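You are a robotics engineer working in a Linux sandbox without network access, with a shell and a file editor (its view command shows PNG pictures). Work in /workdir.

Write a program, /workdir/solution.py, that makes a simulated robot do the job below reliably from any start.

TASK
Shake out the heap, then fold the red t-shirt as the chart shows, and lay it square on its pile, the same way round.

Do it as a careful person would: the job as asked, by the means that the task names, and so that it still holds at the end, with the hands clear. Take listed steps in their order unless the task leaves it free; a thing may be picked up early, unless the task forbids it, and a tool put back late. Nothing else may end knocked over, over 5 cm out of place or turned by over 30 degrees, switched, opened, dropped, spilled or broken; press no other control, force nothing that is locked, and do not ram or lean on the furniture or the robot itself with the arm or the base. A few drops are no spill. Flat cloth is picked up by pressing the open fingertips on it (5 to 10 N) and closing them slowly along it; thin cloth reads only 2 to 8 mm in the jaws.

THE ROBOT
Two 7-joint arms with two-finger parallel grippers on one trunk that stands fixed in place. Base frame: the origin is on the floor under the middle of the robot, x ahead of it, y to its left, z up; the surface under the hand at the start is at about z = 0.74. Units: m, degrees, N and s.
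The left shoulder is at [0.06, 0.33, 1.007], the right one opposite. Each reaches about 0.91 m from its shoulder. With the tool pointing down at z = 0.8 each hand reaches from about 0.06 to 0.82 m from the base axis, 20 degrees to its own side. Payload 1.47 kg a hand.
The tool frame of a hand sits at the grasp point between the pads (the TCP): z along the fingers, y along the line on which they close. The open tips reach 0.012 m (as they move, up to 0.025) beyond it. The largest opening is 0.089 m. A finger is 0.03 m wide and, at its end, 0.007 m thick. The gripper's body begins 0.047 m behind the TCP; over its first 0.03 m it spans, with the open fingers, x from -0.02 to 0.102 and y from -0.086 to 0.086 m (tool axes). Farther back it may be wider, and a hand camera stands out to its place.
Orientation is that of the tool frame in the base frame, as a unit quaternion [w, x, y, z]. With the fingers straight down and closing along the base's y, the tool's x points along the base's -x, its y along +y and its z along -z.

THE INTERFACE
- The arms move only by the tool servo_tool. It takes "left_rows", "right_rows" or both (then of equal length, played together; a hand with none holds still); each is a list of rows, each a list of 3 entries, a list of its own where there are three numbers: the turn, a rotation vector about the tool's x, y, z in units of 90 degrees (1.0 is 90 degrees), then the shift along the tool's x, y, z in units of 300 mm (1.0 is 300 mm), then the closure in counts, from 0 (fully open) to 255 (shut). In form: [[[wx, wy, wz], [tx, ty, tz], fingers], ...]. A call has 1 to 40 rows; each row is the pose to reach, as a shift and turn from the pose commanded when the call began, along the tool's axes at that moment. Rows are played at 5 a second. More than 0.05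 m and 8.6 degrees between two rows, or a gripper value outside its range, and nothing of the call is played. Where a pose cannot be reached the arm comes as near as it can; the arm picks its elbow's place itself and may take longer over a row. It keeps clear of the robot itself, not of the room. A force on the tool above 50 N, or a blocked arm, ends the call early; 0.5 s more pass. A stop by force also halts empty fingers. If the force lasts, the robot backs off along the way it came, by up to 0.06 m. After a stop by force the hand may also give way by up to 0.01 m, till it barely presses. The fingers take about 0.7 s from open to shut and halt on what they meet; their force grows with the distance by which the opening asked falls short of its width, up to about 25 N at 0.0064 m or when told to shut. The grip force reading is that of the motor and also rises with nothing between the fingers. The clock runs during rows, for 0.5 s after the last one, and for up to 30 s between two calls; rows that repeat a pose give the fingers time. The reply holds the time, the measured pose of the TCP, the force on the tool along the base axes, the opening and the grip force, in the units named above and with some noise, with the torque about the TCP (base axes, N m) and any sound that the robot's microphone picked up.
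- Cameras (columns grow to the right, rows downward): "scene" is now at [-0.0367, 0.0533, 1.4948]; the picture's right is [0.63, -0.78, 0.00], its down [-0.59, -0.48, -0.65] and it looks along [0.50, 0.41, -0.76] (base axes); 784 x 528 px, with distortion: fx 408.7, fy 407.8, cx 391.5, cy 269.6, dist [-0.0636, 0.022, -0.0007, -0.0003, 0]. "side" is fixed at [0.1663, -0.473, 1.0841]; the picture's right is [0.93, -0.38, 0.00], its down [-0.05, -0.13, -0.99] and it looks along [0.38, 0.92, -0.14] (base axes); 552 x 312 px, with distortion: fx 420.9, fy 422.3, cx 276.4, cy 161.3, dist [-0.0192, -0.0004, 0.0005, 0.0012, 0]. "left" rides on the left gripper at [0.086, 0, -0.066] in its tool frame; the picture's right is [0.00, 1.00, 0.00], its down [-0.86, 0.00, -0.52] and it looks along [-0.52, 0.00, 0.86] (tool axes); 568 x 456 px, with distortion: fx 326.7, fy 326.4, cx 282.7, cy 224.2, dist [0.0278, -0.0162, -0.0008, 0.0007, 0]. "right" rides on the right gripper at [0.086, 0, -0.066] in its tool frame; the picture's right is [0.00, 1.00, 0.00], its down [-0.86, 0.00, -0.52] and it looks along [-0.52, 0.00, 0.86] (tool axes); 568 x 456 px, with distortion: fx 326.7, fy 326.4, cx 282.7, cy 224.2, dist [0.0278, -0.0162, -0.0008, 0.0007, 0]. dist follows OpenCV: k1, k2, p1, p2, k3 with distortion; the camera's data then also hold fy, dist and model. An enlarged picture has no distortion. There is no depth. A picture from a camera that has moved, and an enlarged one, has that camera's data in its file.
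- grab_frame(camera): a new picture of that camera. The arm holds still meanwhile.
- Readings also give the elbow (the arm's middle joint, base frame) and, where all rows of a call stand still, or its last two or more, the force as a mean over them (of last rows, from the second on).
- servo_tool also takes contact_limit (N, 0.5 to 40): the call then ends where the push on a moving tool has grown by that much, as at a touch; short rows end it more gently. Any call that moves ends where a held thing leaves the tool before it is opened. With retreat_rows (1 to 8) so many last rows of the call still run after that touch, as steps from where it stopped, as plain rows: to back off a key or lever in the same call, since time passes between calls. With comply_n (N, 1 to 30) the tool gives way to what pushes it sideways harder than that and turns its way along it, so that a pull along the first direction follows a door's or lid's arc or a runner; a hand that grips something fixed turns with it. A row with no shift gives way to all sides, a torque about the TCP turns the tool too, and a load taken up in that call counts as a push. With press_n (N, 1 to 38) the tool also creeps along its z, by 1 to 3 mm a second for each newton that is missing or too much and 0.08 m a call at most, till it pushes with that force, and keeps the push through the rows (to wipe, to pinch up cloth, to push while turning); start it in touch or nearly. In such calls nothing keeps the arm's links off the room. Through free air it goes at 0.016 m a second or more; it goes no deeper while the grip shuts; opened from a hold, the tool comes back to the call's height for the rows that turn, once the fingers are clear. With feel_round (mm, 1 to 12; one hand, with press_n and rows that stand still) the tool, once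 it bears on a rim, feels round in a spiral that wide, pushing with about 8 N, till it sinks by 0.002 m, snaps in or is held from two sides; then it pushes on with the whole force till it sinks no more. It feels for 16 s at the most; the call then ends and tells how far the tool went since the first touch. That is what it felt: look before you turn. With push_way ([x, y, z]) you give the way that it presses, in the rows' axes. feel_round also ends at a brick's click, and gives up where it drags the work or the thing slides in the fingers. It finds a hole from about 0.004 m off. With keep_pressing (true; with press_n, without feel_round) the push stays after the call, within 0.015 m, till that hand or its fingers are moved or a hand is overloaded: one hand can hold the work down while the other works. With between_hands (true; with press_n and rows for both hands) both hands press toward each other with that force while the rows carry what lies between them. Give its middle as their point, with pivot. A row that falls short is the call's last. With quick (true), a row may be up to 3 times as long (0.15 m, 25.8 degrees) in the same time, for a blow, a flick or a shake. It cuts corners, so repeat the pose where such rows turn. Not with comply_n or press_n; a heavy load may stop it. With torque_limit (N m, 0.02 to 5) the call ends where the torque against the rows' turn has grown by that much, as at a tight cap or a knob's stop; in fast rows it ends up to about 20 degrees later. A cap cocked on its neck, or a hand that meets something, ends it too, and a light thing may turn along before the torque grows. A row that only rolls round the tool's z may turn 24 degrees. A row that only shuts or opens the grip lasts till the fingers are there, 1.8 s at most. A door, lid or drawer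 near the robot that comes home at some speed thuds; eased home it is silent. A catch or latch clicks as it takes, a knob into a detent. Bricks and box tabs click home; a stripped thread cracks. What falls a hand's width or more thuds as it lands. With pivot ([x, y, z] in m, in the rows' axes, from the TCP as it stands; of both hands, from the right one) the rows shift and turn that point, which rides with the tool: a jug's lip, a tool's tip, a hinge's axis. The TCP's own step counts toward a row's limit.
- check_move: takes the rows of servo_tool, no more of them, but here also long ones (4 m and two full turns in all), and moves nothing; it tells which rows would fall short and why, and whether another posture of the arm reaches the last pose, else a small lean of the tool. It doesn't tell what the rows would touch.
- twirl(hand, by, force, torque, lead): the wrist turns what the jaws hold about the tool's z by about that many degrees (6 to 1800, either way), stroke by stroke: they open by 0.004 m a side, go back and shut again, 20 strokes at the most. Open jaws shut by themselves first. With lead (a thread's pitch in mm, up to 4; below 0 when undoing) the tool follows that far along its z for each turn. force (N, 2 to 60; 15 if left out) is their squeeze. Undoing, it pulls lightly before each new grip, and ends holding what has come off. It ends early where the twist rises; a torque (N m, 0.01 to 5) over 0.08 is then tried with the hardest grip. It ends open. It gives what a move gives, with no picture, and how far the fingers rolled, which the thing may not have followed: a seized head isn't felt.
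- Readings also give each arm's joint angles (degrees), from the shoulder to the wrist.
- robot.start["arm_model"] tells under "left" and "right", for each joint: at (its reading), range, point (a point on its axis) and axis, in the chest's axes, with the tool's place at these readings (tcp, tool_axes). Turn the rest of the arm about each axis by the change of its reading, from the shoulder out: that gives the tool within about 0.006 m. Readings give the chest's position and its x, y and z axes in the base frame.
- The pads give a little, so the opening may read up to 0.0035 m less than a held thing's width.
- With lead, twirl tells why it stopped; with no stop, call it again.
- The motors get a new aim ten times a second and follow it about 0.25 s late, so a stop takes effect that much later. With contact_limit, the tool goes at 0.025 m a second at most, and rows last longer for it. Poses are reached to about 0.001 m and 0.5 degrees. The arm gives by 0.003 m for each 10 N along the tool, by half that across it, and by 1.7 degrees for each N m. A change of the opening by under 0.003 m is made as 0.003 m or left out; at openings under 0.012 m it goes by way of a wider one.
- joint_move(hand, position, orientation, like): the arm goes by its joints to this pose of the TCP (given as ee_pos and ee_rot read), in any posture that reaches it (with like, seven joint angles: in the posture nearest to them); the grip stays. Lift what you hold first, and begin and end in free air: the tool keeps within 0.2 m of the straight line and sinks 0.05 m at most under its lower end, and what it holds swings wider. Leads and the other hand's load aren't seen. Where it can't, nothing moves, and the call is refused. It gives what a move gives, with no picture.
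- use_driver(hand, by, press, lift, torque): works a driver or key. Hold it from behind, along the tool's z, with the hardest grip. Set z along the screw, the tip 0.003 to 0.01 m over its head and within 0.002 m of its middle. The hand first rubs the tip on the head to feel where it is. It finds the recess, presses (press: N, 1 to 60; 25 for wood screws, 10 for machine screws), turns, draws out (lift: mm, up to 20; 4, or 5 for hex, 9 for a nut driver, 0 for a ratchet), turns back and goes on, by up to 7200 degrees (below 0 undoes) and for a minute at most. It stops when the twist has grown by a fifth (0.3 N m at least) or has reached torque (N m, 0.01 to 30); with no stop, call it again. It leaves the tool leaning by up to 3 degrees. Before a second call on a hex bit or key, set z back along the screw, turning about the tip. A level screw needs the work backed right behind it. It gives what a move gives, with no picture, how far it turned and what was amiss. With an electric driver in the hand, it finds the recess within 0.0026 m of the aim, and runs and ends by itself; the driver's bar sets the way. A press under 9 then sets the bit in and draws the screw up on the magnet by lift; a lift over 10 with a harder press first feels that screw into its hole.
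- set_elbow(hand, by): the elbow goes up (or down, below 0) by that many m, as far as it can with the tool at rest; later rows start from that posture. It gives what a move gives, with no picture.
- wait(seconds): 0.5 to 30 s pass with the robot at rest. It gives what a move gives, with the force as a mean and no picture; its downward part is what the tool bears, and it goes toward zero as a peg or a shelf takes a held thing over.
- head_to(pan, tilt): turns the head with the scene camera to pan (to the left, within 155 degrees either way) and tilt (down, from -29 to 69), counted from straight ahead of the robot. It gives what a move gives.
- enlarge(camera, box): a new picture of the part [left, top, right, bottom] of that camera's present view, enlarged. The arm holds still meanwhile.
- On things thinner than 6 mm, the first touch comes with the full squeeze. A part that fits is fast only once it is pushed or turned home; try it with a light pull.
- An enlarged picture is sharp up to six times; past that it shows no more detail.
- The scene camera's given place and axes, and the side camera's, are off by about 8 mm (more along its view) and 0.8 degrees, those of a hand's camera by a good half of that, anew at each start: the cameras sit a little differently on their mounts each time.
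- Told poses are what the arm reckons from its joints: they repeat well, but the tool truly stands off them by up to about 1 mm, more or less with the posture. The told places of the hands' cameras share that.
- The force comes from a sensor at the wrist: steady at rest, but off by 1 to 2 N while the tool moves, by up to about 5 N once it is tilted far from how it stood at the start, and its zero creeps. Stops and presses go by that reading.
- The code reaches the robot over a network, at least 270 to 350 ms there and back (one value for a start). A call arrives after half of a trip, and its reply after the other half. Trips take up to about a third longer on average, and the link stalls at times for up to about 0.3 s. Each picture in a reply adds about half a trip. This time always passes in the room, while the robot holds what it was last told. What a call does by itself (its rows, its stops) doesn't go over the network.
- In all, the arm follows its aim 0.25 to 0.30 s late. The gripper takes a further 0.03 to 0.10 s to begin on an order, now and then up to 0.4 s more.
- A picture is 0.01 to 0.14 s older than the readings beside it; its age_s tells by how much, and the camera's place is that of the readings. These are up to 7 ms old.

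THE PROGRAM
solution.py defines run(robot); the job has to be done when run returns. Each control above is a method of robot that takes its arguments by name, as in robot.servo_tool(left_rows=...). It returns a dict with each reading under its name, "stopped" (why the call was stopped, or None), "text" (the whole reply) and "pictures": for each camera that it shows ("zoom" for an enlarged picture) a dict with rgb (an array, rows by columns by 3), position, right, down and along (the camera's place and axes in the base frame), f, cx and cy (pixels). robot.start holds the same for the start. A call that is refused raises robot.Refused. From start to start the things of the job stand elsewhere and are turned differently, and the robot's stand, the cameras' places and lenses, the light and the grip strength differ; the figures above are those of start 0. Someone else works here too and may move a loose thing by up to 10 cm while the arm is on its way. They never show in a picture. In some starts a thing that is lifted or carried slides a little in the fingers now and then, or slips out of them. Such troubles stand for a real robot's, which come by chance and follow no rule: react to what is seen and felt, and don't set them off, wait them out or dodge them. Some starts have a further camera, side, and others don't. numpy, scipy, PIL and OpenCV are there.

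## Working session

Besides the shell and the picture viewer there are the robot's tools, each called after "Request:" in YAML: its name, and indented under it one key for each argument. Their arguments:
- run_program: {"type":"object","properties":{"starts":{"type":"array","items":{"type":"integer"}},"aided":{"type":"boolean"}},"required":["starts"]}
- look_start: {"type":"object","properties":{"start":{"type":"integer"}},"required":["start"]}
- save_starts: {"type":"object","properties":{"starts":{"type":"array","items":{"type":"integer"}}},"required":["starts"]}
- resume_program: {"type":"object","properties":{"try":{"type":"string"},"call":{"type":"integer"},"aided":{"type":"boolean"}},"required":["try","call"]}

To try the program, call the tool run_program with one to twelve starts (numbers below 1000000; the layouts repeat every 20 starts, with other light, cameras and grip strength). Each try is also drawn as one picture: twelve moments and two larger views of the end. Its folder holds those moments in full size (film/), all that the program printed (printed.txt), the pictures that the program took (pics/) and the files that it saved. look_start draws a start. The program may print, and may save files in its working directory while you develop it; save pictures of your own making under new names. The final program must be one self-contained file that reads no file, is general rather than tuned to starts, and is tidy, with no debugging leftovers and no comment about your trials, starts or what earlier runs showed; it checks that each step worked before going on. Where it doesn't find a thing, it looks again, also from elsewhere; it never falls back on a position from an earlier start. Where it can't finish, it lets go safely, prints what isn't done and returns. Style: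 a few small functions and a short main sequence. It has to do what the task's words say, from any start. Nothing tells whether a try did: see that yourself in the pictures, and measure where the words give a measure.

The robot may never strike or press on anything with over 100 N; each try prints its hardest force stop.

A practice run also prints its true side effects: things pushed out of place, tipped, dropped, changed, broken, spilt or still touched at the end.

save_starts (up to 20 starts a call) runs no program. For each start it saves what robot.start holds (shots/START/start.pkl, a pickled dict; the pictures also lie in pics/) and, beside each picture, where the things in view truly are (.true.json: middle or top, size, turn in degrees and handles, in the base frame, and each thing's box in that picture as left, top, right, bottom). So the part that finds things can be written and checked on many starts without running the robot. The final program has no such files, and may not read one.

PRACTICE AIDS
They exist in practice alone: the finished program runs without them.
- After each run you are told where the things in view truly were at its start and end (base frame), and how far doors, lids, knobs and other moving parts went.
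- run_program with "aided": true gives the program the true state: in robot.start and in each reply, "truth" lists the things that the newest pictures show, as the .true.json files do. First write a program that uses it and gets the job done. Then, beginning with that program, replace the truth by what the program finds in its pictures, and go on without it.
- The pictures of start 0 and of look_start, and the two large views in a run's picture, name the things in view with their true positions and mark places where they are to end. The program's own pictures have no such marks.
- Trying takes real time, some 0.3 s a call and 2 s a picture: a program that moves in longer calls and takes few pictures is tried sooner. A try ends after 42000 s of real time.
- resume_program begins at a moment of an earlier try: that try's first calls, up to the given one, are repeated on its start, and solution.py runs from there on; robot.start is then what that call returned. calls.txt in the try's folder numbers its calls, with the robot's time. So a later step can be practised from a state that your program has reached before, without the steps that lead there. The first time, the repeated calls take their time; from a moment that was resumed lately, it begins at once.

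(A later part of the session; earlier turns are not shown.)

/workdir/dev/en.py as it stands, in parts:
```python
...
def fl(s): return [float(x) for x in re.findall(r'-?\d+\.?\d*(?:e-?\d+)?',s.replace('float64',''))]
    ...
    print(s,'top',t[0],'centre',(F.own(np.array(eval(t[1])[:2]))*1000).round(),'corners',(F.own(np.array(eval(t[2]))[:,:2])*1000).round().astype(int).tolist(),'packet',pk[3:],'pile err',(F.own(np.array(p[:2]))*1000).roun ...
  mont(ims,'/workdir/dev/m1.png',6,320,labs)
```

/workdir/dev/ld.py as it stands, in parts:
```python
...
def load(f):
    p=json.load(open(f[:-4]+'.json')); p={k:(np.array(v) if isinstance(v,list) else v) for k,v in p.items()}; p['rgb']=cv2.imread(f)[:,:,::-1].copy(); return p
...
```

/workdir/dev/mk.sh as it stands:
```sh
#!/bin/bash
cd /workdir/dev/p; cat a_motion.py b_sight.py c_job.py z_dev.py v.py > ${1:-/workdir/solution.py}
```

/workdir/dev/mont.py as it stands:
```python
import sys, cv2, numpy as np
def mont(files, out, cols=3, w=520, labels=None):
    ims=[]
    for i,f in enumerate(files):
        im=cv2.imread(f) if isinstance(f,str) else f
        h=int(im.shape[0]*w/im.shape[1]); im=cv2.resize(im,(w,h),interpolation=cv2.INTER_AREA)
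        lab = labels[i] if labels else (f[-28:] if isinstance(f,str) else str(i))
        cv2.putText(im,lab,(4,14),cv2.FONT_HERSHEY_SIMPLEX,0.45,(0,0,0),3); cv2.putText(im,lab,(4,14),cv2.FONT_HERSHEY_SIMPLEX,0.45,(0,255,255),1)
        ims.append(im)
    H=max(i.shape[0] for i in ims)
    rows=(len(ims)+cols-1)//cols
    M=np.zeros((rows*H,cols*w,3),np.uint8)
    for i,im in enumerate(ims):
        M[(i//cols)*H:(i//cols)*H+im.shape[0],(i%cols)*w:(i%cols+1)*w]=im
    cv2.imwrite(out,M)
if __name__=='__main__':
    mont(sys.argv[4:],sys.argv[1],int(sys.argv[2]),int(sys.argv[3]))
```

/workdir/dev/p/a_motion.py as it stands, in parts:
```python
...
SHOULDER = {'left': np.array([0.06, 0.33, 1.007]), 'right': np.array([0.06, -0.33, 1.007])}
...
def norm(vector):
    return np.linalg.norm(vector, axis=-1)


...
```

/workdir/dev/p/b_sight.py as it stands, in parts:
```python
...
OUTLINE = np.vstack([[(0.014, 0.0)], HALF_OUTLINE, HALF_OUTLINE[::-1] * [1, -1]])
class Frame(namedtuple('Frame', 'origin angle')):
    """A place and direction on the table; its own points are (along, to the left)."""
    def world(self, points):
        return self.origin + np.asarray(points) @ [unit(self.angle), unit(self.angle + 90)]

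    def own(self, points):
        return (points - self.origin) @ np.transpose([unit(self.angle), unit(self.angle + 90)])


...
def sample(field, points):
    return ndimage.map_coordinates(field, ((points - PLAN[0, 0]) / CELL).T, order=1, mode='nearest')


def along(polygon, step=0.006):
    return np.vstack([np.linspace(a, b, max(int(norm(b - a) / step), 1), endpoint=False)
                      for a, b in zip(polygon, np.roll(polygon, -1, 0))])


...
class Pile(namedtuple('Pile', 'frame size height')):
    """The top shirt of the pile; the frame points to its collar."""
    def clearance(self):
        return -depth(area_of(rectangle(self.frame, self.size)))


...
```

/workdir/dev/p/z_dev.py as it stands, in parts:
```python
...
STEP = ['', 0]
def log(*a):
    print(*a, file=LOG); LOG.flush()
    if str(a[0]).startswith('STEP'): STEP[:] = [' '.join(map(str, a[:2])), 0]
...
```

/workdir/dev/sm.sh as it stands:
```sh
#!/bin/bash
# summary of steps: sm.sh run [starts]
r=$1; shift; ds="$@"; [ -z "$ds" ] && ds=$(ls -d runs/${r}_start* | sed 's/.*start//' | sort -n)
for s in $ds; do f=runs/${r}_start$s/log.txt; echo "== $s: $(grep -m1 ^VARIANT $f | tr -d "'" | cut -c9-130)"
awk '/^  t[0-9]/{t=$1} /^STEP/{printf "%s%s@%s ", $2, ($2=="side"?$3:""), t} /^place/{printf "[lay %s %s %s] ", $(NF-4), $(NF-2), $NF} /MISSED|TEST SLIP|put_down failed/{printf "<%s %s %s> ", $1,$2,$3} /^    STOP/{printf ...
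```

```bash
cd /workdir; cut -c1-230 runs/014_start58/log.txt | grep -v "n2  |" | sed 's/corners.*//' ; ls runs/014_start58/pics | grep png | tr '\n' ' '
```

```text
  t168.9 r1641 n3  |l [0.43  0.46  1.255] e0 F[-0.5, -0.2, 0.1] o0.0883 q[-6, -28, -12, 102, 1, 82, -17] |r [ 0.4  -0.22  1.07] e1 F[-0.4, -0.2, 0.0] o0.0887 q[-11, -26, 23, 121, 10, 84, -12]
PIC
      truth [[0.653, 0.404, 0.747], [0.622, 0.303, 0.751], [0.326, 0.495, 0.763], [0.305, 0.438, 0.76]] neck [0.237, 0.482, 0.742] open 0.53 top 0.78 centre [0.425, 0.423, 0.748] 
      truth pile [([0.432, 0.077, 0.779], -77.0), ([0.442, 0.089, 0.758], -79.0)]
STEP hem fold
folded Frame(origin=array([0.439, 0.415]), angle=np.float64(-21.5)) size [0.427 0.183] out [0.009 0.004] fill 0.995
spots [array([0.217, 0.067]), array([ 0.214, -0.071])]
  t172.8 r1654 n12 {'quick': True} |l [0.659 0.397 0.764] e3 F[-0.1, -0.5, 0.0] o0.0365 q[-7, 53, -3, 66, 9, 77, 56] |r [0.608 0.272 0.768] e2 F[-0.1, 0.0, 0.3] o0.0359 q[27, 69, 32, 59, -17, 29, -12]
  t178.6 r1729 n4  |l [0.646 0.407 0.748] e2 F[0.8, -0.8, 2.9] o0.004 q[-8, 51, -3, 73, 9, 72, 54] |r [0.591 0.281 0.749] e1 F[0.1, -0.7, 2.2] o0.0015 q[29, 70, 30, 61, -18, 26, -9]
  t182.6 r1783 n16  |l [0.31  0.539 0.762] e1 F[0.1, -0.6, 0.7] o0.0021 q[-31, 9, -14, 138, 14, 54, 15] |r [0.265 0.413 0.763] e3 F[-0.5, -0.1, 0.4] o0.0015 q[60, 61, 23, 65, -23, 38, 28]
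  t185.3 r1815 n9  |l [0.296 0.558 0.872] e1 F[0.0, -0.7, 0.1] o0.0296 q[-33, -4, -17, 132, 7, 72, 19] |r [0.245 0.407 0.874] e3 F[0.2, -0.1, 0.2] o0.0304 q[60, 49, 25, 67, -20, 47, 29]
  t188.1 r1819 n9 {'quick': True} |l [0.37  0.422 1.136] e2 F[-0.4, 0.0, -0.2] o0.0887 q[-12, -50, -7, 135, 2, 70, -17] |r [ 0.402 -0.22   1.07 ] e2 F[0.1, 0.4, 0.5] o0.0887 q[12, -23, 4, 121, 2, 82, -4]
PIC
      truth [[0.314, 0.536, 0.754], [0.268, 0.443, 0.746], [0.33, 0.495, 0.757], [0.31, 0.435, 0.755]] neck [0.244, 0.483, 0.742] open 0.29 top 0.782 centre [0.36, 0.45, 0.753] 
folded Frame(origin=array([0.351, 0.452]), angle=np.float64(-20.5)) size [0.218 0.188] out [0.008 0.003] fill 0.982
STEP turn
spots [array([0.103, 0.07 ]), array([ 0.111, -0.071])]
  t192.0 r1834 n12 {'quick': True} |l [0.459 0.485 0.767] e2 F[0.0, -0.5, 0.4] o0.0445 q[-25, 22, 3, 118, 1, 57, 47] |r [0.418 0.352 0.77 ] e1 F[0.0, -0.4, 0.1] o0.0448 q[46, 63, 23, 61, -5, 42, -14]
  t199.0 r1978 n4  |l [0.44  0.494 0.751] e1 F[1.2, -1.1, 2.3] o0.0072 q[-26, 21, 2, 122, 1, 54, 45] |r [0.399 0.358 0.753] e1 F[1.0, 0.4, 2.6] o0.0072 q[47, 63, 22, 64, -5, 38, -12]
packet held [ 0.073 -0.001] hang 0.18991698771809412 track Frame(origin=array([0.361, 0.061]), angle=np.float64(9.432673626596085))
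  t202.6 r2071 n9  |l [0.346 0.529 1.053] e1 F[-0.1, -1.1, -0.1] o0.0072 q[-39, -15, -1, 113, 7, 93, 29] |r [0.303 0.395 1.054] e3 F[0.0, 0.6, 0.1] o0.0072 q[63, 37, 15, 61, -12, 54, 7]
SHOT lifted
      truth [[0.316, 0.529, 0.898], [0.307, 0.422, 0.892], [0.316, 0.497, 0.916], [0.325, 0.434, 0.914]] neck [0.333, 0.461, 0.839] open 0.08 top 1.081 centre [0.322, 0.466, 0.971] 
      truth pile [([0.432, 0.077, 0.779], -77.0)]
  t209.5 r2247 n13  |l [0.548 0.164 1.038] e1 F[0.1, -1.0, -0.3] o0.0068 q[-20, 2, 33, 101, 11, 72, 107] |r [0.57  0.024 1.038] e1 F[-0.5, 0.3, 0.1] o0.0072 q[18, 26, 17, 69, 5, 80, -64]
SHOT hanging
      truth [[0.522, 0.154, 0.883], [0.556, 0.022, 0.871], [0.543, 0.111, 0.886], [0.565, 0.067, 0.899]] neck [0.567, 0.093, 0.825] open 0.09 top 1.062 centre [0.555, 0.093, 0.954] 
      truth pile [([0.432, 0.077, 0.779], -77.0), ([0.442, 0.089, 0.758], -79.0), ([0.436, 0.082, 0.746], -78.0)]
  t214.3 r2392 n6  |l [0.459 0.149 0.94 ] e1 F[0.2, -0.8, 0.0] o0.0068 q[-20, -13, 36, 131, 24, 57, 100] |r [0.482 0.009 0.94 ] e0 F[-0.3, 0.6, 0.4] o0.0072 q[19, 9, 16, 108, 11, 57, -67]
SHOT touched
      truth [[0.467, 0.146, 0.791], [0.503, 0.012, 0.791], [0.482, 0.094, 0.791], [0.501, 0.055, 0.807]] neck [0.558, 0.092, 0.759] open 0.16 top 0.964 centre [0.482, 0.08, 0.86] 
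  t218.9 r2561 n6  |l [0.349 0.131 0.828] e1 F[0.1, -0.8, 0.2] o0.0068 q[-8, -22, 40, 156, 40, 38, 95] |r [ 0.372 -0.01   0.827] e1 F[-0.4, 0.4, 0.1] o0.0072 q[22, 2, 20, 138, 18, 34, -69]
SHOT laid
      truth [[0.458, 0.149, 0.799], [0.481, 0.009, 0.794], [0.479, 0.094, 0.791], [0.486, 0.051, 0.799]] neck [0.553, 0.087, 0.783] open 0.29 top 0.852 centre [0.424, 0.069, 0.806] 
  t232.5 r2986 n9  |l [0.314 0.133 0.875] e0 F[-0.1, -0.3, 0.0] o0.0401 q[-3, -38, 34, 158, 40, 53, 98] |r [ 0.339 -0.024  0.875] e2 F[-0.3, 0.1, 0.1] o0.0401 q[23, -11, 20, 142, 22, 43, -69]
STEP end
  t235.0 r2991 n8 {'quick': True} |l [0.444 0.079 1.185] e1 F[0.1, -0.4, 0.2] o0.0883 q[2, -21, 30, 105, -3, 72, 33] |r [ 0.401 -0.22   1.069] e1 F[-0.2, 0.2, 0.1] o0.0883 q[-1, -24, 15, 121, 6, 83, -8]
PIC
      truth [[0.458, 0.149, 0.798], [0.479, 0.008, 0.795], [0.477, 0.094, 0.791], [0.484, 0.05, 0.798]] neck [0.549, 0.086, 0.789] open 0.33 top 0.831 centre [0.417, 0.067, 0.802] 
      truth pile [([0.432, 0.077, 0.779], -76.0), ([0.442, 0.089, 0.758], -79.0)]
on pile edges [-0.121 -0.108  0.117  0.09 ] ball [-0.036 -0.002]
SHOT end
      truth [[0.458, 0.149, 0.798], [0.479, 0.008, 0.795], [0.477, 0.094, 0.791], [0.484, 0.05, 0.798]] neck [0.549, 0.086, 0.789] open 0.33 top 0.831 centre [0.417, 0.067, 0.802] 
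  t238.5 r3003 n3  |l [0.443 0.078 1.185] e1 F[0.1, -0.3, -0.1] o0.0883 q[2, -22, 30, 106, -3, 72, 33] |r [ 0.4   -0.219  1.07 ] e1 F[0.2, 0.1, 0.0] o0.0883 q[-1, -24, 15, 121, 6, 83, -8]
PIC
      truth [[0.458, 0.149, 0.798], [0.479, 0.008, 0.795], [0.477, 0.094, 0.791], [0.484, 0.05, 0.798]] neck [0.549, 0.086, 0.789] open 0.33 top 0.831 centre [0.417, 0.067, 0.802] 
tuck 0.04535295124175582 -0.11260885520699176
  t241.2 r3010 n6 {'quick': True} |r [ 0.507 -0.046  0.785] e1 F[-0.2, 0.0, 0.1] o0.0 q[9, 26, 25, 113, -15, 44, 30]
  t243.5 r3047 n7  |r [0.496 0.004 0.793] e1 F[0.6, -1.1, 1.7] o0.0 q[15, 28, 25, 108, -16, 47, 36]
SHOT tucked
      truth [[0.445, 0.155, 0.798], [0.477, 0.023, 0.795], [0.47, 0.103, 0.79], [0.481, 0.06, 0.798]] neck [0.542, 0.102, 0.79] open 0.32 top 0.831 centre [0.412, 0.071, 0.802] 
      truth pile [([0.427, 0.081, 0.779], -71.0), ([0.442, 0.089, 0.758], -79.0), ([0.436, 0.082, 0.746], -78.0)]
  t247.2 r3108 n6  |r [ 0.504 -0.035  0.89 ] e1 F[-0.1, 0.1, 0.1] o0.0 q[9, 17, 27, 107, -9, 59, 27]
  t249.1 r3112 n5 {'quick': True} |l [0.443 0.078 1.185] e0 F[-0.3, -0.3, 0.1] o0.0883 q[2, -22, 30, 106, -3, 72, 33] |r [ 0.4   -0.219  1.07 ] e1 F[-0.1, 0.3, 0.4] o0.0887 q[-2, -25, 15, 121, 6, 83, -8]
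PIC
      truth [[0.445, 0.156, 0.798], [0.479, 0.02, 0.794], [0.47, 0.103, 0.791], [0.482, 0.06, 0.798]] neck [0.542, 0.103, 0.79] open 0.32 top 0.831 centre [0.412, 0.071, 0.802] 
      truth pile [([0.427, 0.082, 0.779], -71.0), ([0.442, 0.089, 0.758], -79.0)]
on pile edges [-0.125 -0.099  0.113  0.098] ball [-0.04   0.002]
SHOT end
      truth [[0.445, 0.156, 0.798], [0.479, 0.02, 0.794], [0.47, 0.103, 0.791], [0.482, 0.06, 0.798]] neck [0.542, 0.103, 0.79] open 0.32 top 0.831 centre [0.412, 0.071, 0.802] 
101_left.png 103_left.png 114_left.png 123_scene.png 124_zoom.png 125_side.png 126_left.png 127_right.png 129_scene.png 130_zoom.png 131_side.png 132_left.png 133_right.png 135_scene.png 136_zoom.png 137_side.png 138_left.png 139_right.png 141_scene.png 142_zoom.png 143_side.png 154_left.png 155_scene.png 156_zoom.png 157_side.png 159_left.png 162_scene.png 163_zoom.png 164_side.png 167_left.png 168_scene.png 169_zoom.png 170_side.png 
```

```bash
cd /workdir; cat > dev/grid.py <<'EOF'
"""grid.py dir cols width names...: raw pictures side by side."""
import sys,cv2,numpy as np
d,cols,w=sys.argv[1],int(sys.argv[2]),int(sys.argv[3]); ims=[]
for n in sys.argv[4:]:
    im=cv2.imread(f'/workdir/runs/{d}/pics/{n}.png' if '/' not in n else n); im=np.clip(255*(im/np.percentile(im,98))**0.75,0,255).astype(np.uint8)
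    h=int(w*0.78); s=min(w/im.shape[1],h/im.shape[0]); im=cv2.resize(im,None,fx=s,fy=s,interpolation=cv2.INTER_CUBIC); z=np.zeros((h,w,3),np.uint8); z[:im.shape[0],:im.shape[1]]=im[:h,:w]
    cv2.putText(z,n[-24:],(4,14),0,0.5,(0,255,255),1); ims.append(z)
while len(ims)%cols: ims.append(ims[-1]*0)
cv2.imwrite('/workdir/dev/m1.png',np.vstack([np.hstack(ims[k:k+cols]) for k in range(0,len(ims),cols)]))
EOF
python3 dev/grid.py 014_start58 4 480 124_zoom 125_side 126_left 127_right 130_zoom 131_side 132_left 133_right 136_zoom 137_side 138_left 139_right 114_left 142_zoom 154_left 156_zoom
```

```text
(no output)
```

View /workdir/dev/m1.png

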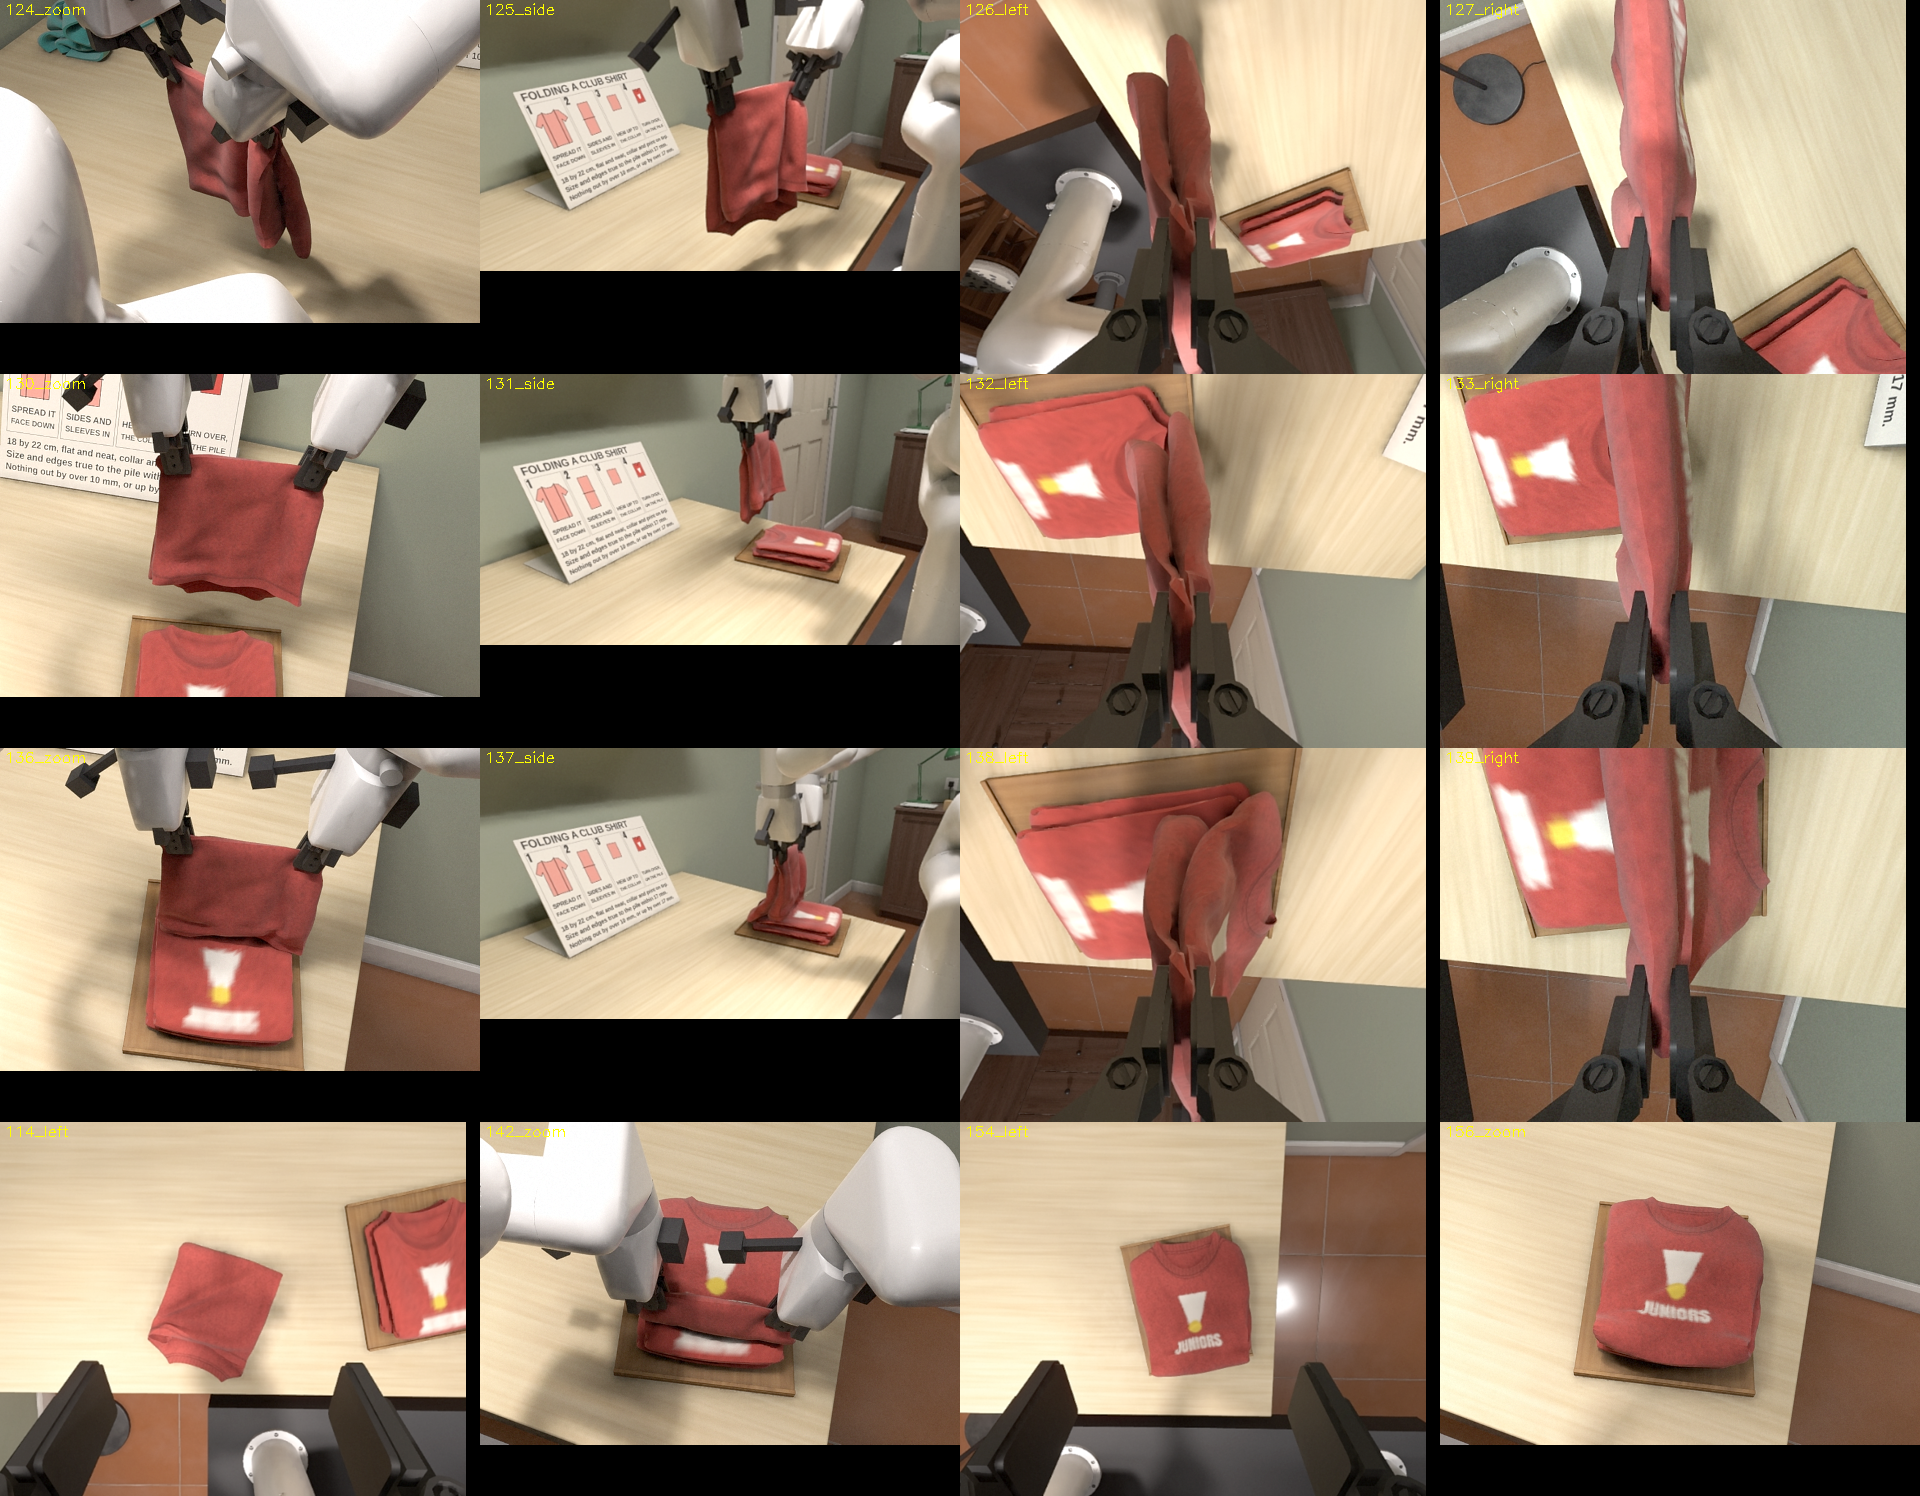

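```bash
cd /workdir; cat > dev/cf.py <<'EOF'
"""cf.py run...: each side fold with the widths along the body after it and the true hem corner."""
import sys; sys.path.insert(0,'/workdir/dev')
from en import *
for run in sys.argv[1:]:
  for d in sorted(glob.glob(f'runs/{run}_start*'),key=lambda d:int(d.split('start')[1])):
    txt=open(d+'/log.txt').read()
    for m in re.finditer(r'STEP side (-?1) (Frame.*?)\n(.*?)(?=STEP|\Z)',txt,re.S):
        side=int(m[1]); f=fl(m[2]); F=Frame(np.array(f[:2]),f[2]); s=f"{run} {d.split('start')[1]:>3} s{side:+d} l{f[-1]*1000:.0f}"
        for k in re.finditer(r'fold_in (.*?)\n(.*?)widths %d (\[.*?\])'%side,m[3],re.S):
            e=np.array(fl(k[1]))*1000; w=eval(k[3]); t=re.findall(r'truth (\[\[.*?\]\]) neck',k[2]); c=''
            if t: o=F.own(np.array(eval(t[-1]))[:2,:2])*1000; o=o[np.argmax(o[:,1]*side)]; c=f'c({o[0]:.0f},{o[1]*side:.0f})'
            s+=f" | ({e[0]:.0f},{e[1]*side:.0f})>({e[2]:.0f},{e[3]*side:.0f}) w {w[1]} {w[4]} {w[7]} {w[9]} {w[11]} {w[12]} {w[13]} {c}"
        print(s)
EOF
python3 dev/cf.py 012 013 | sort -k3,3 -s
```

```text
012  20 s+1 l82 | (118,179)>(118,5) w 81 80 87 88 85 87 86 c(418,79)
012  21 s+1 l82 | (118,208)>(118,-24) w 87 84 86 89 91 92 91 c(424,45)
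012  22 s+1 l82 | (118,216)>(118,-32) w 84 83 89 92 95 97 97 c(420,78)
012  23 s+1 l82 | (118,217)>(110,-33) w 91 92 100 102 104 105 108 c(428,49)
012  26 s+1 l82 | (413,151)>(415,42) w 161 231 127 108 107 105 103 c(430,29) | (130,230)>(130,-46) w 88 94 102 108 106 104 102 c(428,25)
012  27 s+1 l82 | (118,185)>(118,-1) w 85 83 86 90 91 91 92 c(420,45)
012  29 s+1 l82 | (118,211)>(118,-27) w 85 84 83 88 93 96 97 c(416,32)
012  31 s+1 l82 | (118,166)>(118,18) w 80 79 86 87 93 95 96 c(409,39)
012  33 s+1 l82 | (118,208)>(118,-24) w 87 88 93 91 96 99 100 c(412,46)
012  34 s+1 l82 | (403,164)>(416,42) w 140 169 114 95 97 99 101 c(438,37) | (118,188)>(118,-4) w 74 85 94 97 98 99 101 c(435,35)
013  40 s+1 l86 | (118,185)>(118,7) w 88 84 88 90 91 93 95 c(421,63)
013  41 s+1 l86 | (118,194)>(110,-2) w 91 88 90 94 93 95 95 c(422,55)
013  43 s+1 l86 | (118,215)>(118,-23) w 90 90 95 103 106 108 112 c(425,76) | (406,110)>(407,68) w 90 90 94 96 89 82 84 c(421,44)
013  44 s+1 l86 | (118,166)>(110,26) w 88 86 90 110 150 132 84 c(370,156) | (355,144)>(407,28) w 88 84 80 79 77 78 85 c(427,6)
013  46 s+1 l86 | (118,203)>(118,-11) w 87 89 93 95 97 99 100 c(416,49)
013  48 s+1 l86 | (118,223)>(118,-31) w 91 89 95 101 103 104 107 c(420,81)
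013  54 s+1 l86 | (118,168)>(118,24) w 78 81 87 98 146 133 89 c(364,152) | (374,149)>(408,10) w 80 83 81 75 75 72 71 c(404,-9)
013  55 s+1 l86 | (118,210)>(118,-18) w 83 88 94 100 102 102 105 c(416,86)
013  56 s+1 l86 | (118,163)>(110,29) w 93 89 90 117 156 148 75 c(373,153) | (362,156)>(408,22) w 99 90 90 85 88 82 90 c(424,0)
013  58 s+1 l86 | (118,219)>(118,-27) w 96 92 96 96 96 96 97 c(417,72)
012  20 s-1 l99 | (118,234)>(118,-16) w 106 105 112 128 148 153 87 c(405,146) | (385,152)>(408,82) w 108 109 114 117 119 118 114 c(426,72)
012  21 s-1 l96 | (118,213)>(118,-1) w 95 98 101 109 119 124 127 c(421,93) | (402,126)>(409,66) w 96 98 99 96 88 87 86 c(419,29)
012  22 s-1 l96 | (118,216)>(118,-3) w 94 96 102 106 141 152 85 c(396,147) | (372,147)>(407,62) w 94 97 100 101 101 100 98 c(423,33)
012  23 s-1 l88 | (118,224)>(110,-29) w 89 87 91 100 104 107 108 c(418,72) | (408,107)>(410,46) w 90 89 91 86 80 79 75 c(414,25)
012  26 s-1 l85 | (404,147)>(413,49) w 158 187 99 100 104 104 102 c(429,38) | (130,201)>(130,-10) w 84 89 97 100 104 101 98 c(427,32)
012  27 s-1 l95 | (118,223)>(118,-13) w 90 98 106 114 139 149 92 c(400,147) | (378,143)>(408,64) w 92 99 104 106 105 105 103 c(433,44)
012  29 s-1 l96 | (118,212)>(118,-0) w 97 97 103 108 113 115 117 c(424,89) | (410,116)>(409,65) w 98 99 100 98 87 82 81 c(413,23)
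012  31 s-1 l100 | (118,192)>(118,28) w 117 104 108 124 143 152 82 c(394,150) | (376,147)>(408,80) w 114 109 116 117 117 114 103 c(425,74)
012  33 s-1 l92 | (118,198)>(118,5) w 94 95 96 101 106 108 109 c(424,88)
012  34 s-1 l95 | (411,148)>(415,68) w 168 155 118 114 114 113 111 c(427,52) | (118,179)>(118,31) w 96 100 108 112 108 107 107 c(422,39)
013  40 s-1 l86 | (118,228)>(118,-37) w 82 89 97 102 107 109 113 c(424,58) | (408,112)>(409,61) w 83 88 89 86 76 69 63 c(417,0)
013  41 s-1 l83 | (118,213)>(110,-27) w 93 84 91 114 144 137 42 c(375,145) | (366,145)>(409,24) w 94 88 84 84 80 76 74 c(421,-2)
013  43 s-1 l83 | (118,170)>(118,16) w 87 92 100 107 114 118 118 c(410,95) | (402,119)>(408,58) w 90 93 95 91 81 80 73 c(402,29)
013  44 s-1 l86 | (118,216)>(110,-25) w 90 81 78 83 87 89 90 c(407,69)
013  46 s-1 l84 | (118,212)>(118,-24) w 94 95 97 101 101 100 101 c(423,74)
013  48 s-1 l83 | (118,213)>(118,-27) w 83 89 97 105 143 140 89 c(383,135) | (365,144)>(408,29) w 81 88 96 96 94 93 91 c(426,-8)
013  54 s-1 l87 | (118,174)>(118,20) w 104 97 102 124 133 138 89 c(391,151) | (388,137)>(409,55) w 104 101 104 105 99 95 93 c(414,56)
013  55 s-1 l84 | (118,208)>(118,-20) w 97 99 100 104 108 109 109 c(423,73)
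013  56 s-1 l82 | (118,172)>(110,12) w 102 86 88 108 131 137 70 c(380,148) | (377,136)>(407,35) w 103 87 84 84 82 78 74 c(413,31)
013  58 s-1 l81 | (118,189)>(118,-6) w 86 89 89 99 130 143 83 c(394,137) | (375,137)>(409,39) w 87 89 88 90 94 93 94 c(429,36)
```

```bash
cd /workdir; sed -n '/^STEP hem fold/,/^STEP packet/p' runs/013_start46/log.txt | grep -v "n2  |\|truth" | cut -c1-420; bash dev/sm.sh 013; grep -h "^place" runs/013_start*/log.txt | sed 's/np.float64//g; s/array//g; s/Frame//g' | cut -c1-130
```

```text
STEP hem fold
folded Frame(origin=array([0.432, 0.429]), angle=np.float64(-17.611458799460426)) size [0.434 0.186] out [0.007 0.003] fill 0.992
spots [array([0.213, 0.071]), array([ 0.221, -0.07 ])]
  t184.7 r3884 n12 {'quick': True} |l [0.652 0.436 0.763] e2 F[-0.1, 0.0, 0.4] o0.0356 q[-15, 51, 4, 70, 4, 74, 59] |r [0.617 0.296 0.768] e2 F[-0.4, -0.5, 0.2] o0.036 q[29, 73, 31, 55, -11, 22, -19]
  t190.4 r4060 n4  |l [0.634 0.44  0.746] e1 F[0.8, -0.5, 3.2] o0.004 q[-17, 49, 5, 77, 3, 69, 58] |r [0.602 0.306 0.754] e3 F[0.2, -0.5, 3.5] o0.0043 q[31, 73, 30, 58, -11, 17, -17]
  t194.8 r4208 n17  |l [0.301 0.546 0.762] e0 F[-0.2, -0.2, 2.2] o0.0036 q[-44, 9, -4, 139, 11, 54, 11] |r [0.251 0.418 0.763] e2 F[0.5, 0.6, 1.6] o0.0043 q[64, 61, 17, 63, -11, 38, 31]
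  t197.0 r4276 n9  |l [0.293 0.549 0.761] e113 F[-0.1, 0.4, 0.0] o0.0297 q[-44, 8, -4, 139, 10, 53, 10] |r [0.242 0.421 0.767] e111 F[-1.3, -0.1, 0.7] o0.0304 q[65, 60, 17, 63, -11, 38, 32]
    STOP stopped in row 6 (left hand): the arm was blocked (arm near the other arm); the commanded pose is now the measured one
SETBACK hem_to_collar stopped in row 6 (left hand): the arm was blocked (arm near the other arm); the commanded pose is now the measured one
  t199.6 r4338 n8  |r [0.244 0.408 0.879] e2 F[-0.1, 0.4, 0.1] o0.0505 q[63, 49, 18, 65, -9, 48, 32]
  t202.3 r4406 n8  |l [0.297 0.56  0.873] e1 F[-0.2, 0.2, 0.1] o0.0505 q[-44, -3, -6, 132, 7, 72, 13]
  t205.0 r4413 n9 {'quick': True} |l [0.431 0.461 1.255] e1 F[-0.1, 0.2, 0.3] o0.0888 q[-26, -27, 0, 101, 11, 83, -25] |r [ 0.4   -0.22   1.069] e1 F[0.0, 0.2, 0.1] o0.0888 q[19, -24, -1, 121, 0, 82, -2]
PIC
folded Frame(origin=array([0.327, 0.458]), angle=np.float64(-19.111458799460426)) size [0.21  0.192] out [0.007 0.002] fill 0.994
STEP packet
== 40: 0 {limit: 330, shift: 0.0, ahead: -0.001, take_off: 0, slips: []}
shake_by_ends0@t19.3 h0.48 lay_by_hem1@t52.2 [lay 0.008 0.038 0.971] side1@t80.7 side-1@t98.0 hem@t131.6 packet@t147.4 turn@t159.6 end@t185.8 t188.3
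== 41: 1 {limit: 330, shift: -0.008, ahead: -0.001, take_off: 0, slips: []}
shake_by_ends0@t18.8 <SETBACK> shake_by_ends1@t46.0 h1.3 trail2@t73.9 shake_by_ends3@t93.5 h0.52 lay_by_hem4@t121.9 [lay 0.003 0.029 0.977] side1@t153.8 side-1@t170.6 hem@t204.4 packet@t221.8 turn@t233.4 end@t261.9 t264.3
== 43: 3 {limit: 330, shift: 0.0, ahead: -0.001, take_off: 0, slips: []}
shake_by_ends0@t19.3 h0.51 turn_round1@t52.2 h0.52 lay_by_hem2@t106.6 [lay 0.01 0.044 0.965] side1@t138.0 side-1@t174.8 hem@t209.0 packet@t226.2 turn@t238.6 end@t267.5 t269.8
== 44: 4 {limit: 330, shift: -0.008, ahead: -0.001, take_off: 0, slips: []}
shake_by_ends0@t19.5 h0.55 turn_round1@t52.4 h0.48 lay_by_hem2@t108.8 [lay 0.01 0.057 0.949] side1@t137.2 <MISSED ['left'] Pinch(gap=0.03,> side-1@t179.7 hem@t195.8 packet@t212.9 turn@t224.4 end@t251.8 t254.2
== 46: 6 {limit: 330, shift: 0.0, ahead: -0.001, take_off: 0, slips: []}
shake_by_ends0@t19.1 h0.54 turn_round1@t54.0 h0.53 lay_by_hem2@t112.9 [lay 0.011 0.023 0.976] side1@t144.1 side-1@t161.5 hem@t180.7 <STOP> <SETBACK> packet@t205.0 turn@t216.3 end@t248.5 t250.8
== 48: 8 {limit: 330, shift: 0.0, ahead: -0.001, take_off: 0, slips: []}
shake_by_ends0@t19.5 h0.46 turn_round1@t54.8 h0.49 lay_by_hem2@t110.6 [lay 0.006 0.02 0.99] side1@t142.9 side-1@t162.3 hem@t196.9 packet@t214.1 turn@t225.9 end@t254.2 t256.5
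== 49: 9 {limit: 330, shift: 0.0, ahead: -0.001, take_off: 0, slips: [(shake_by_ends, 3, [left])]}
shake_by_ends0@t19.6 <TEST SLIP ['left']> <SETBACK> shake_by_ends1@t53.9 h1.3 shake_by_ends2@t83.9 h1.3 shake_by_ends3@t111.2 h0.36 trail4@t144.4 shake_by_ends5@t166.9 h1.3 shake_by_ends6@t198.0 h0.37 turn_round7@t227.9 h0.42 lay_by_hem8@t282.8 [lay 0.008 0.03 0.967] h0.53 turn_round9@t316.0 t378.5
== 51: 11 {limit: 330, shift: 0.0, ahead: -0.001, take_off: 0, slips: [(lay_by_hem, 2, [right])]}
shake_by_ends0@t19.4 h0.42 lay_by_hem1@t54.1 <TEST SLIP ['right']> <SETBACK> shake_by_ends2@t92.9 h1.3 shake_by_ends3@t124.5 h1.3 shake_by_ends4@t155.5 h1.3 trail5@t184.2 shake_by_ends6@t204.7 h1.3 shake_by_ends7@t235.0 h1.3 shake_by_ends8@t264.9 h1.3 shake_by_ends9@t293.9 h1.3 shake_by_ends10@t323.3 t349.7
== 54: 14 {limit: 400, shift: 0.0, ahead: -0.001, take_off: 0, slips: [(STEP turn, 1, [right])]}
shake_by_ends0@t19.4 h0.48 lay_by_hem1@t53.0 [lay 0.009 0.058 0.925] side1@t84.8 side-1@t118.3 hem@t152.6 packet@t169.4 turn@t180.9 <TEST SLIP ['right']> <SETBACK> packet@t219.3 <SETBACK> trail0@t233.7 shake_by_ends1@t254.1 h1.3 shake_by_ends2@t277.5 h1.24 turn_round3@t304.6 h1.3 shake_by_ends4@t361.0 h1.3 shake_by_ends5@t392.0 t421.4
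== 55: 15 {limit: 330, shift: 0.0, ahead: -0.001, take_off: 0, slips: []}
shake_by_ends0@t19.5 h0.54 turn_round1@t56.3 h0.53 lay_by_hem2@t115.5 [lay 0.023 0.024 0.96] side1@t146.1 side-1@t165.3 hem@t183.9 packet@t200.8 turn@t212.5 end@t243.3 t245.8
== 56: 16 {limit: 330, shift: -0.008, ahead: -0.001, take_off: 0, slips: []}
shake_by_ends0@t19.3 h0.47 lay_by_hem1@t53.1 [lay 0.014 0.06 0.931] side1@t84.6 side-1@t118.7 hem@t152.7 packet@t169.7 turn@t181.2 end@t215.7 t218.0
== 58: 18 {limit: 400, shift: 0.0, ahead: -0.001, take_off: 1, slips: []}
shake_by_ends0@t19.0 h0.46 shake_by_ends1@t54.5 h0.45 lay_by_hem2@t85.9 [lay 0.007 0.02 0.982] side1@t116.7 side-1@t134.2 hem@t166.9 packet@t184.3 turn@t196.9 end@t229.4 take_off@t231.9 <SETBACK> trail0@t261.0 shake_by_ends1@t281.6 h0.65 turn_round2@t310.3 h1.3 shake_by_ends3@t364.3 t397.5
place (origin=([0.235, 0.465]), angle=-16.0) frame (origin=([0.235, 0.455]), angle=(-15.944710997454361)) lack body 0.008 sleeves 
place (origin=([0.235, 0.455]), angle=-16.0) frame (origin=([0.233, 0.436]), angle=(-12.929004522956701)) lack body 0.003 sleeves 
place (origin=([0.235, 0.45 ]), angle=-16.0) frame (origin=([0.238, 0.455]), angle=(-16.08291748920297)) lack body 0.01 sleeves 0.
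place (origin=([0.235, 0.45 ]), angle=-16.0) frame (origin=([0.248, 0.454]), angle=(-17.69202815676653)) lack body 0.01 sleeves 0.
place (origin=([0.235, 0.485]), angle=-16.0) frame (origin=([0.228, 0.487]), angle=(-17.83942839662671)) lack body 0.011 sleeves 0
place (origin=([0.235, 0.46 ]), angle=-16.0) frame (origin=([0.241, 0.477]), angle=(-18.798624726314205)) lack body 0.006 sleeves 
place (origin=([0.235, 0.455]), angle=-16.0) frame (origin=([0.238, 0.471]), angle=(-16.730380129931667)) lack body 0.008 sleeves 
place (origin=([0.235, 0.45 ]), angle=-16.0) frame (origin=([0.23 , 0.448]), angle=(-17.200962166180847)) lack body 0.009 sleeves 
place (origin=([0.235, 0.48 ]), angle=-16.0) frame (origin=([0.228, 0.481]), angle=(-17.909244958034563)) lack body 0.023 sleeves 
place (origin=([0.235, 0.47 ]), angle=-16.0) frame (origin=([0.236, 0.466]), angle=(-15.084967836195249)) lack body 0.014 sleeves 
place (origin=([0.235, 0.47 ]), angle=-16.0) frame (origin=([0.238, 0.5  ]), angle=(-22.09618510403519)) lack body 0.007 sleeves 0
```

```bash
cd /workdir; cat > dev/pl.py <<'EOF'
import sys,json,glob; sys.path.insert(0,'/workdir/dev')
from ld import *
for k in range(20):
    T=json.load(open(f'/workdir/shots/{k}/pics/000_scene.true.json'))['things']; P=sorted([t for t in T if t['name'].startswith(('folded','shirt b'))],key=lambda t:-t['centre'][2])
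    pile=Pile(Frame(np.array(P[0]['centre'][:2])+0.002,P[0]['yaw']+90),np.array([0.218,0.18]),0.05); off=pile.clearance()
    board=Pile(Frame(np.array(P[-1]['centre'][:2]),P[-1]['yaw']+90),np.array(P[-1]['size'][1::-1]),0.05).clearance()
    s=f"{k:2} {P[0]['centre'][:2]} {P[0]['yaw']+90:+.0f}"
    for thr,ang in ((0.05,-16),(0.062,-16),(0.062,-13),(0.062,-19)):
        pl=next(p for p in (Frame(np.array([0.235,y]),ang) for y in np.arange(0.43,0.6,0.005)) if sample(off,p.world(along(OUTLINE))).min()>thr)
        o=along(OUTLINE); j=np.argmin(sample(off,pl.world(o)))
        s+=f" | y{pl.origin[1]:.3f} at s{o[j,0]:.2f} b{sample(board,pl.world(o)).min()*1000:.0f} R{norm(pl.world((0.42,-0.055))-SHOULDER['right'][:2]):.3f}"
    print(s)
EOF
cat dev/ld.py | head -20; bash dev/mk.sh; python3 dev/pl.py
```

```text
"""Loads the dev program's functions and real pictures."""
import sys, json, glob, os; sys.path.insert(0,'/workdir/dev')
from mont import mont
_d=os.getcwd(); os.chdir('/tmp')
exec(''.join(open(f'/workdir/dev/p/{f}.py').read() for f in ('a_motion','b_sight','c_job','z_dev','v'))); os.chdir(_d)
def load(f):
    p=json.load(open(f[:-4]+'.json')); p={k:(np.array(v) if isinstance(v,list) else v) for k,v in p.items()}; p['rgb']=cv2.imread(f)[:,:,::-1].copy(); return p
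def top(p,h=0.006,skew=(0,0)): return rectify(p,np.dstack([PLAN,np.full(PLAN.shape[:2],TABLE+h)]),skew)
def show(im): return np.ascontiguousarray(im[::-1,::-1,::-1])
 0 [0.465, 0.06] +4 | y0.465 at s0.41 b22 R0.843 | y0.480 at s0.41 b37 R0.854 | y0.455 at s0.39 b34 R0.856 | y0.500 at s0.42 b38 R0.848
 1 [0.392, 0.055] +16 | y0.455 at s0.31 b21 R0.835 | y0.465 at s0.31 b30 R0.843 | y0.450 at s0.30 b33 R0.852 | y0.485 at s0.33 b32 R0.836
 2 [0.457, 0.074] +4 | y0.480 at s0.40 b26 R0.854 | y0.490 at s0.40 b36 R0.861 | y0.470 at s0.38 b38 R0.867 | y0.515 at s0.42 b41 R0.859
 3 [0.352, 0.03] +1 | y0.430 at s0.10 b36 R0.817 | y0.435 at s0.10 b41 R0.821 | y0.430 at s0.10 b38 R0.838 | y0.435 at s0.10 b39 R0.800
 4 [0.466, 0.052] -1 | y0.450 at s0.41 b28 R0.831 | y0.465 at s0.42 b43 R0.843 | y0.440 at s0.40 b38 R0.845 | y0.485 at s0.42 b43 R0.836
 5 [0.455, 0.039] -4 | y0.430 at s0.41 b27 R0.817 | y0.445 at s0.41 b41 R0.828 | y0.430 at s0.15 b34 R0.838 | y0.465 at s0.42 b41 R0.821
 6 [0.403, 0.077] -16 | y0.485 at s0.14 b24 R0.858 | y0.495 at s0.14 b33 R0.865 | y0.495 at s0.12 b33 R0.886 | y0.495 at s0.15 b33 R0.844
 7 [0.456, 0.071] +27 | y0.495 at s0.35 b19 R0.865 | y0.505 at s0.35 b28 R0.873 | y0.485 at s0.33 b27 R0.879 | y0.525 at s0.37 b28 R0.867
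 8 [0.482, 0.077] -11 | y0.465 at s0.42 b30 R0.843 | y0.475 at s0.42 b40 R0.850 | y0.465 at s0.18 b33 R0.863 | y0.495 at s0.42 b42 R0.844
 9 [0.391, 0.067] +7 | y0.455 at s0.32 b21 R0.835 | y0.470 at s0.33 b35 R0.846 | y0.460 at s0.10 b42 R0.860 | y0.485 at s0.35 b31 R0.836
10 [0.474, 0.076] -2 | y0.475 at s0.42 b30 R0.850 | y0.490 at s0.42 b45 R0.861 | y0.465 at s0.41 b40 R0.863 | y0.510 at s0.42 b45 R0.855
11 [0.381, 0.058] -9 | y0.465 at s0.10 b21 R0.843 | y0.475 at s0.10 b31 R0.850 | y0.475 at s0.10 b34 R0.871 | y0.475 at s0.12 b32 R0.829
12 [0.395, 0.065] -2 | y0.455 at s0.11 b21 R0.835 | y0.470 at s0.10 b36 R0.846 | y0.470 at s0.10 b38 R0.867 | y0.475 at s0.36 b37 R0.829
13 [0.464, 0.084] +10 | y0.495 at s0.39 b22 R0.865 | y0.510 at s0.40 b36 R0.877 | y0.490 at s0.38 b38 R0.882 | y0.530 at s0.41 b34 R0.870
14 [0.419, 0.039] +3 | y0.430 at s0.36 b23 R0.817 | y0.440 at s0.36 b33 R0.824 | y0.430 at s0.10 b34 R0.838 | y0.465 at s0.38 b36 R0.821
15 [0.495, 0.071] +0 | y0.480 at s0.42 b35 R0.854 | y0.490 at s0.42 b45 R0.861 | y0.470 at s0.42 b44 R0.867 | y0.510 at s0.42 b46 R0.855
16 [0.357, 0.061] -10 | y0.470 at s0.10 b27 R0.846 | y0.485 at s0.10 b42 R0.858 | y0.480 at s0.10 b41 R0.875 | y0.485 at s0.10 b37 R0.836
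17 [0.468, 0.071] -2 | y0.470 at s0.42 b30 R0.846 | y0.480 at s0.42 b40 R0.854 | y0.460 at s0.41 b40 R0.860 | y0.505 at s0.42 b45 R0.851
18 [0.426, 0.069] +13 | y0.475 at s0.35 b21 R0.850 | y0.485 at s0.35 b30 R0.858 | y0.470 at s0.33 b35 R0.867 | y0.505 at s0.37 b30 R0.851
19 [0.482, 0.055] +4 | y0.465 at s0.42 b28 R0.843 | y0.480 at s0.42 b43 R0.854 | y0.455 at s0.41 b37 R0.856 | y0.500 at s0.42 b45 R0.848
```

```bash
cd /workdir; for r in 010 011 012; do bash dev/sm.sh $r | grep -o "h[0-9.]* [a-z_]*[0-9]*@t[0-9.]* \(\[lay[^]]*\]\)\?" | sed 's/@t[0-9.]*//' | grep -v "^h1.3 " | awk '$1>"h0.58"' | sort | tr '\n' ';'; echo; done; grep -h "^STEP lay_by_hem" runs/01[23]_start*/log.txt | python3 -c "
import sys,re,numpy as np
print(sorted(round(float(np.hypot(*(np.array(eval(re.findall(r'array\((\[.*?\])',l)[1]))-[0.06,-0.33]))),3) for l in sys.stdin))"
```

```text
h2.4 ends ;h2.4 ends ;h2.4 ends ;h2.4 ends ;h2.4 ends ;h2.4 ends ;h2.4 ends ;h2.4 ends ;h2.4 ends ;h2.4 ends ;h2.4 ends ;h2.4 ends ;
h0.6 cross ;h0.65 lay0 ;h0.73 lay1 ;h0.74 lay1 [lay 0.003 0.034 0.971];h0.78 lay2 [lay 0.012 0.034 0.969];h0.81 lay1 ;h0.99 lay1 [lay 0.016 0.023 0.973];h1.03 lay2 [lay 0.125 0.142 0.631];h1.07 lay0 [lay 0.004 0.032 0.977];h1.08 lay0 [lay 0.123 0.154 0.656];h1.17 lay1 [lay 0.002 0.047 0.964];h1.23 lay0 ;h1.32 lay0 ;h1.35 lay0 [lay 0.114 0.162 0.667];h1.53 lay0 ;h1.56 lay0 ;h1.82 lay0 ;h1.88 cross ;h1.88 lay0 [lay 0.109 0.134 0.678];h1.89 lay0 ;h1.91 cross ;h1.91 cross ;h2.11 lay0 ;h2.12 cross ;h2.27 cross ;h2.27 cross ;h2.36 cross ;h2.4 ends ;h2.4 ends ;h2.4 ends ;h2.4 ends ;h2.4 ends ;h2.4 ends ;h2.4 ends ;h2.4 ends ;h2.4 ends ;h2.4 ends ;h2.4 ends ;h2.4 ends ;h2.4 ends ;h2.4 ends ;h2.4 ends ;h2.4 ends ;h2.4 ends ;h2.4 ends ;h2.4 ends ;h2.4 ends ;h2.4 ends ;h2.4 ends ;h2.4 ends ;h2.4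 ends ;h2.4 ends ;
h0.59 turn_round1 ;h0.6 turn_round1 ;h0.64 lay_by_hem4 [lay 0.006 0.021 0.978];h0.64 turn_round3 ;h1.25 lay_by_hem2 [lay 0.049 0.087 0.801];
[0.713, 0.723, 0.746, 0.762, 0.767, 0.769, 0.771, 0.783, 0.787, 0.794, 0.797, 0.799, 0.807, 0.808, 0.809, 0.809, 0.811, 0.813, 0.817, 0.818, 0.82, 0.821, 0.823, 0.826, 0.827, 0.834, 0.836, 0.838]
```

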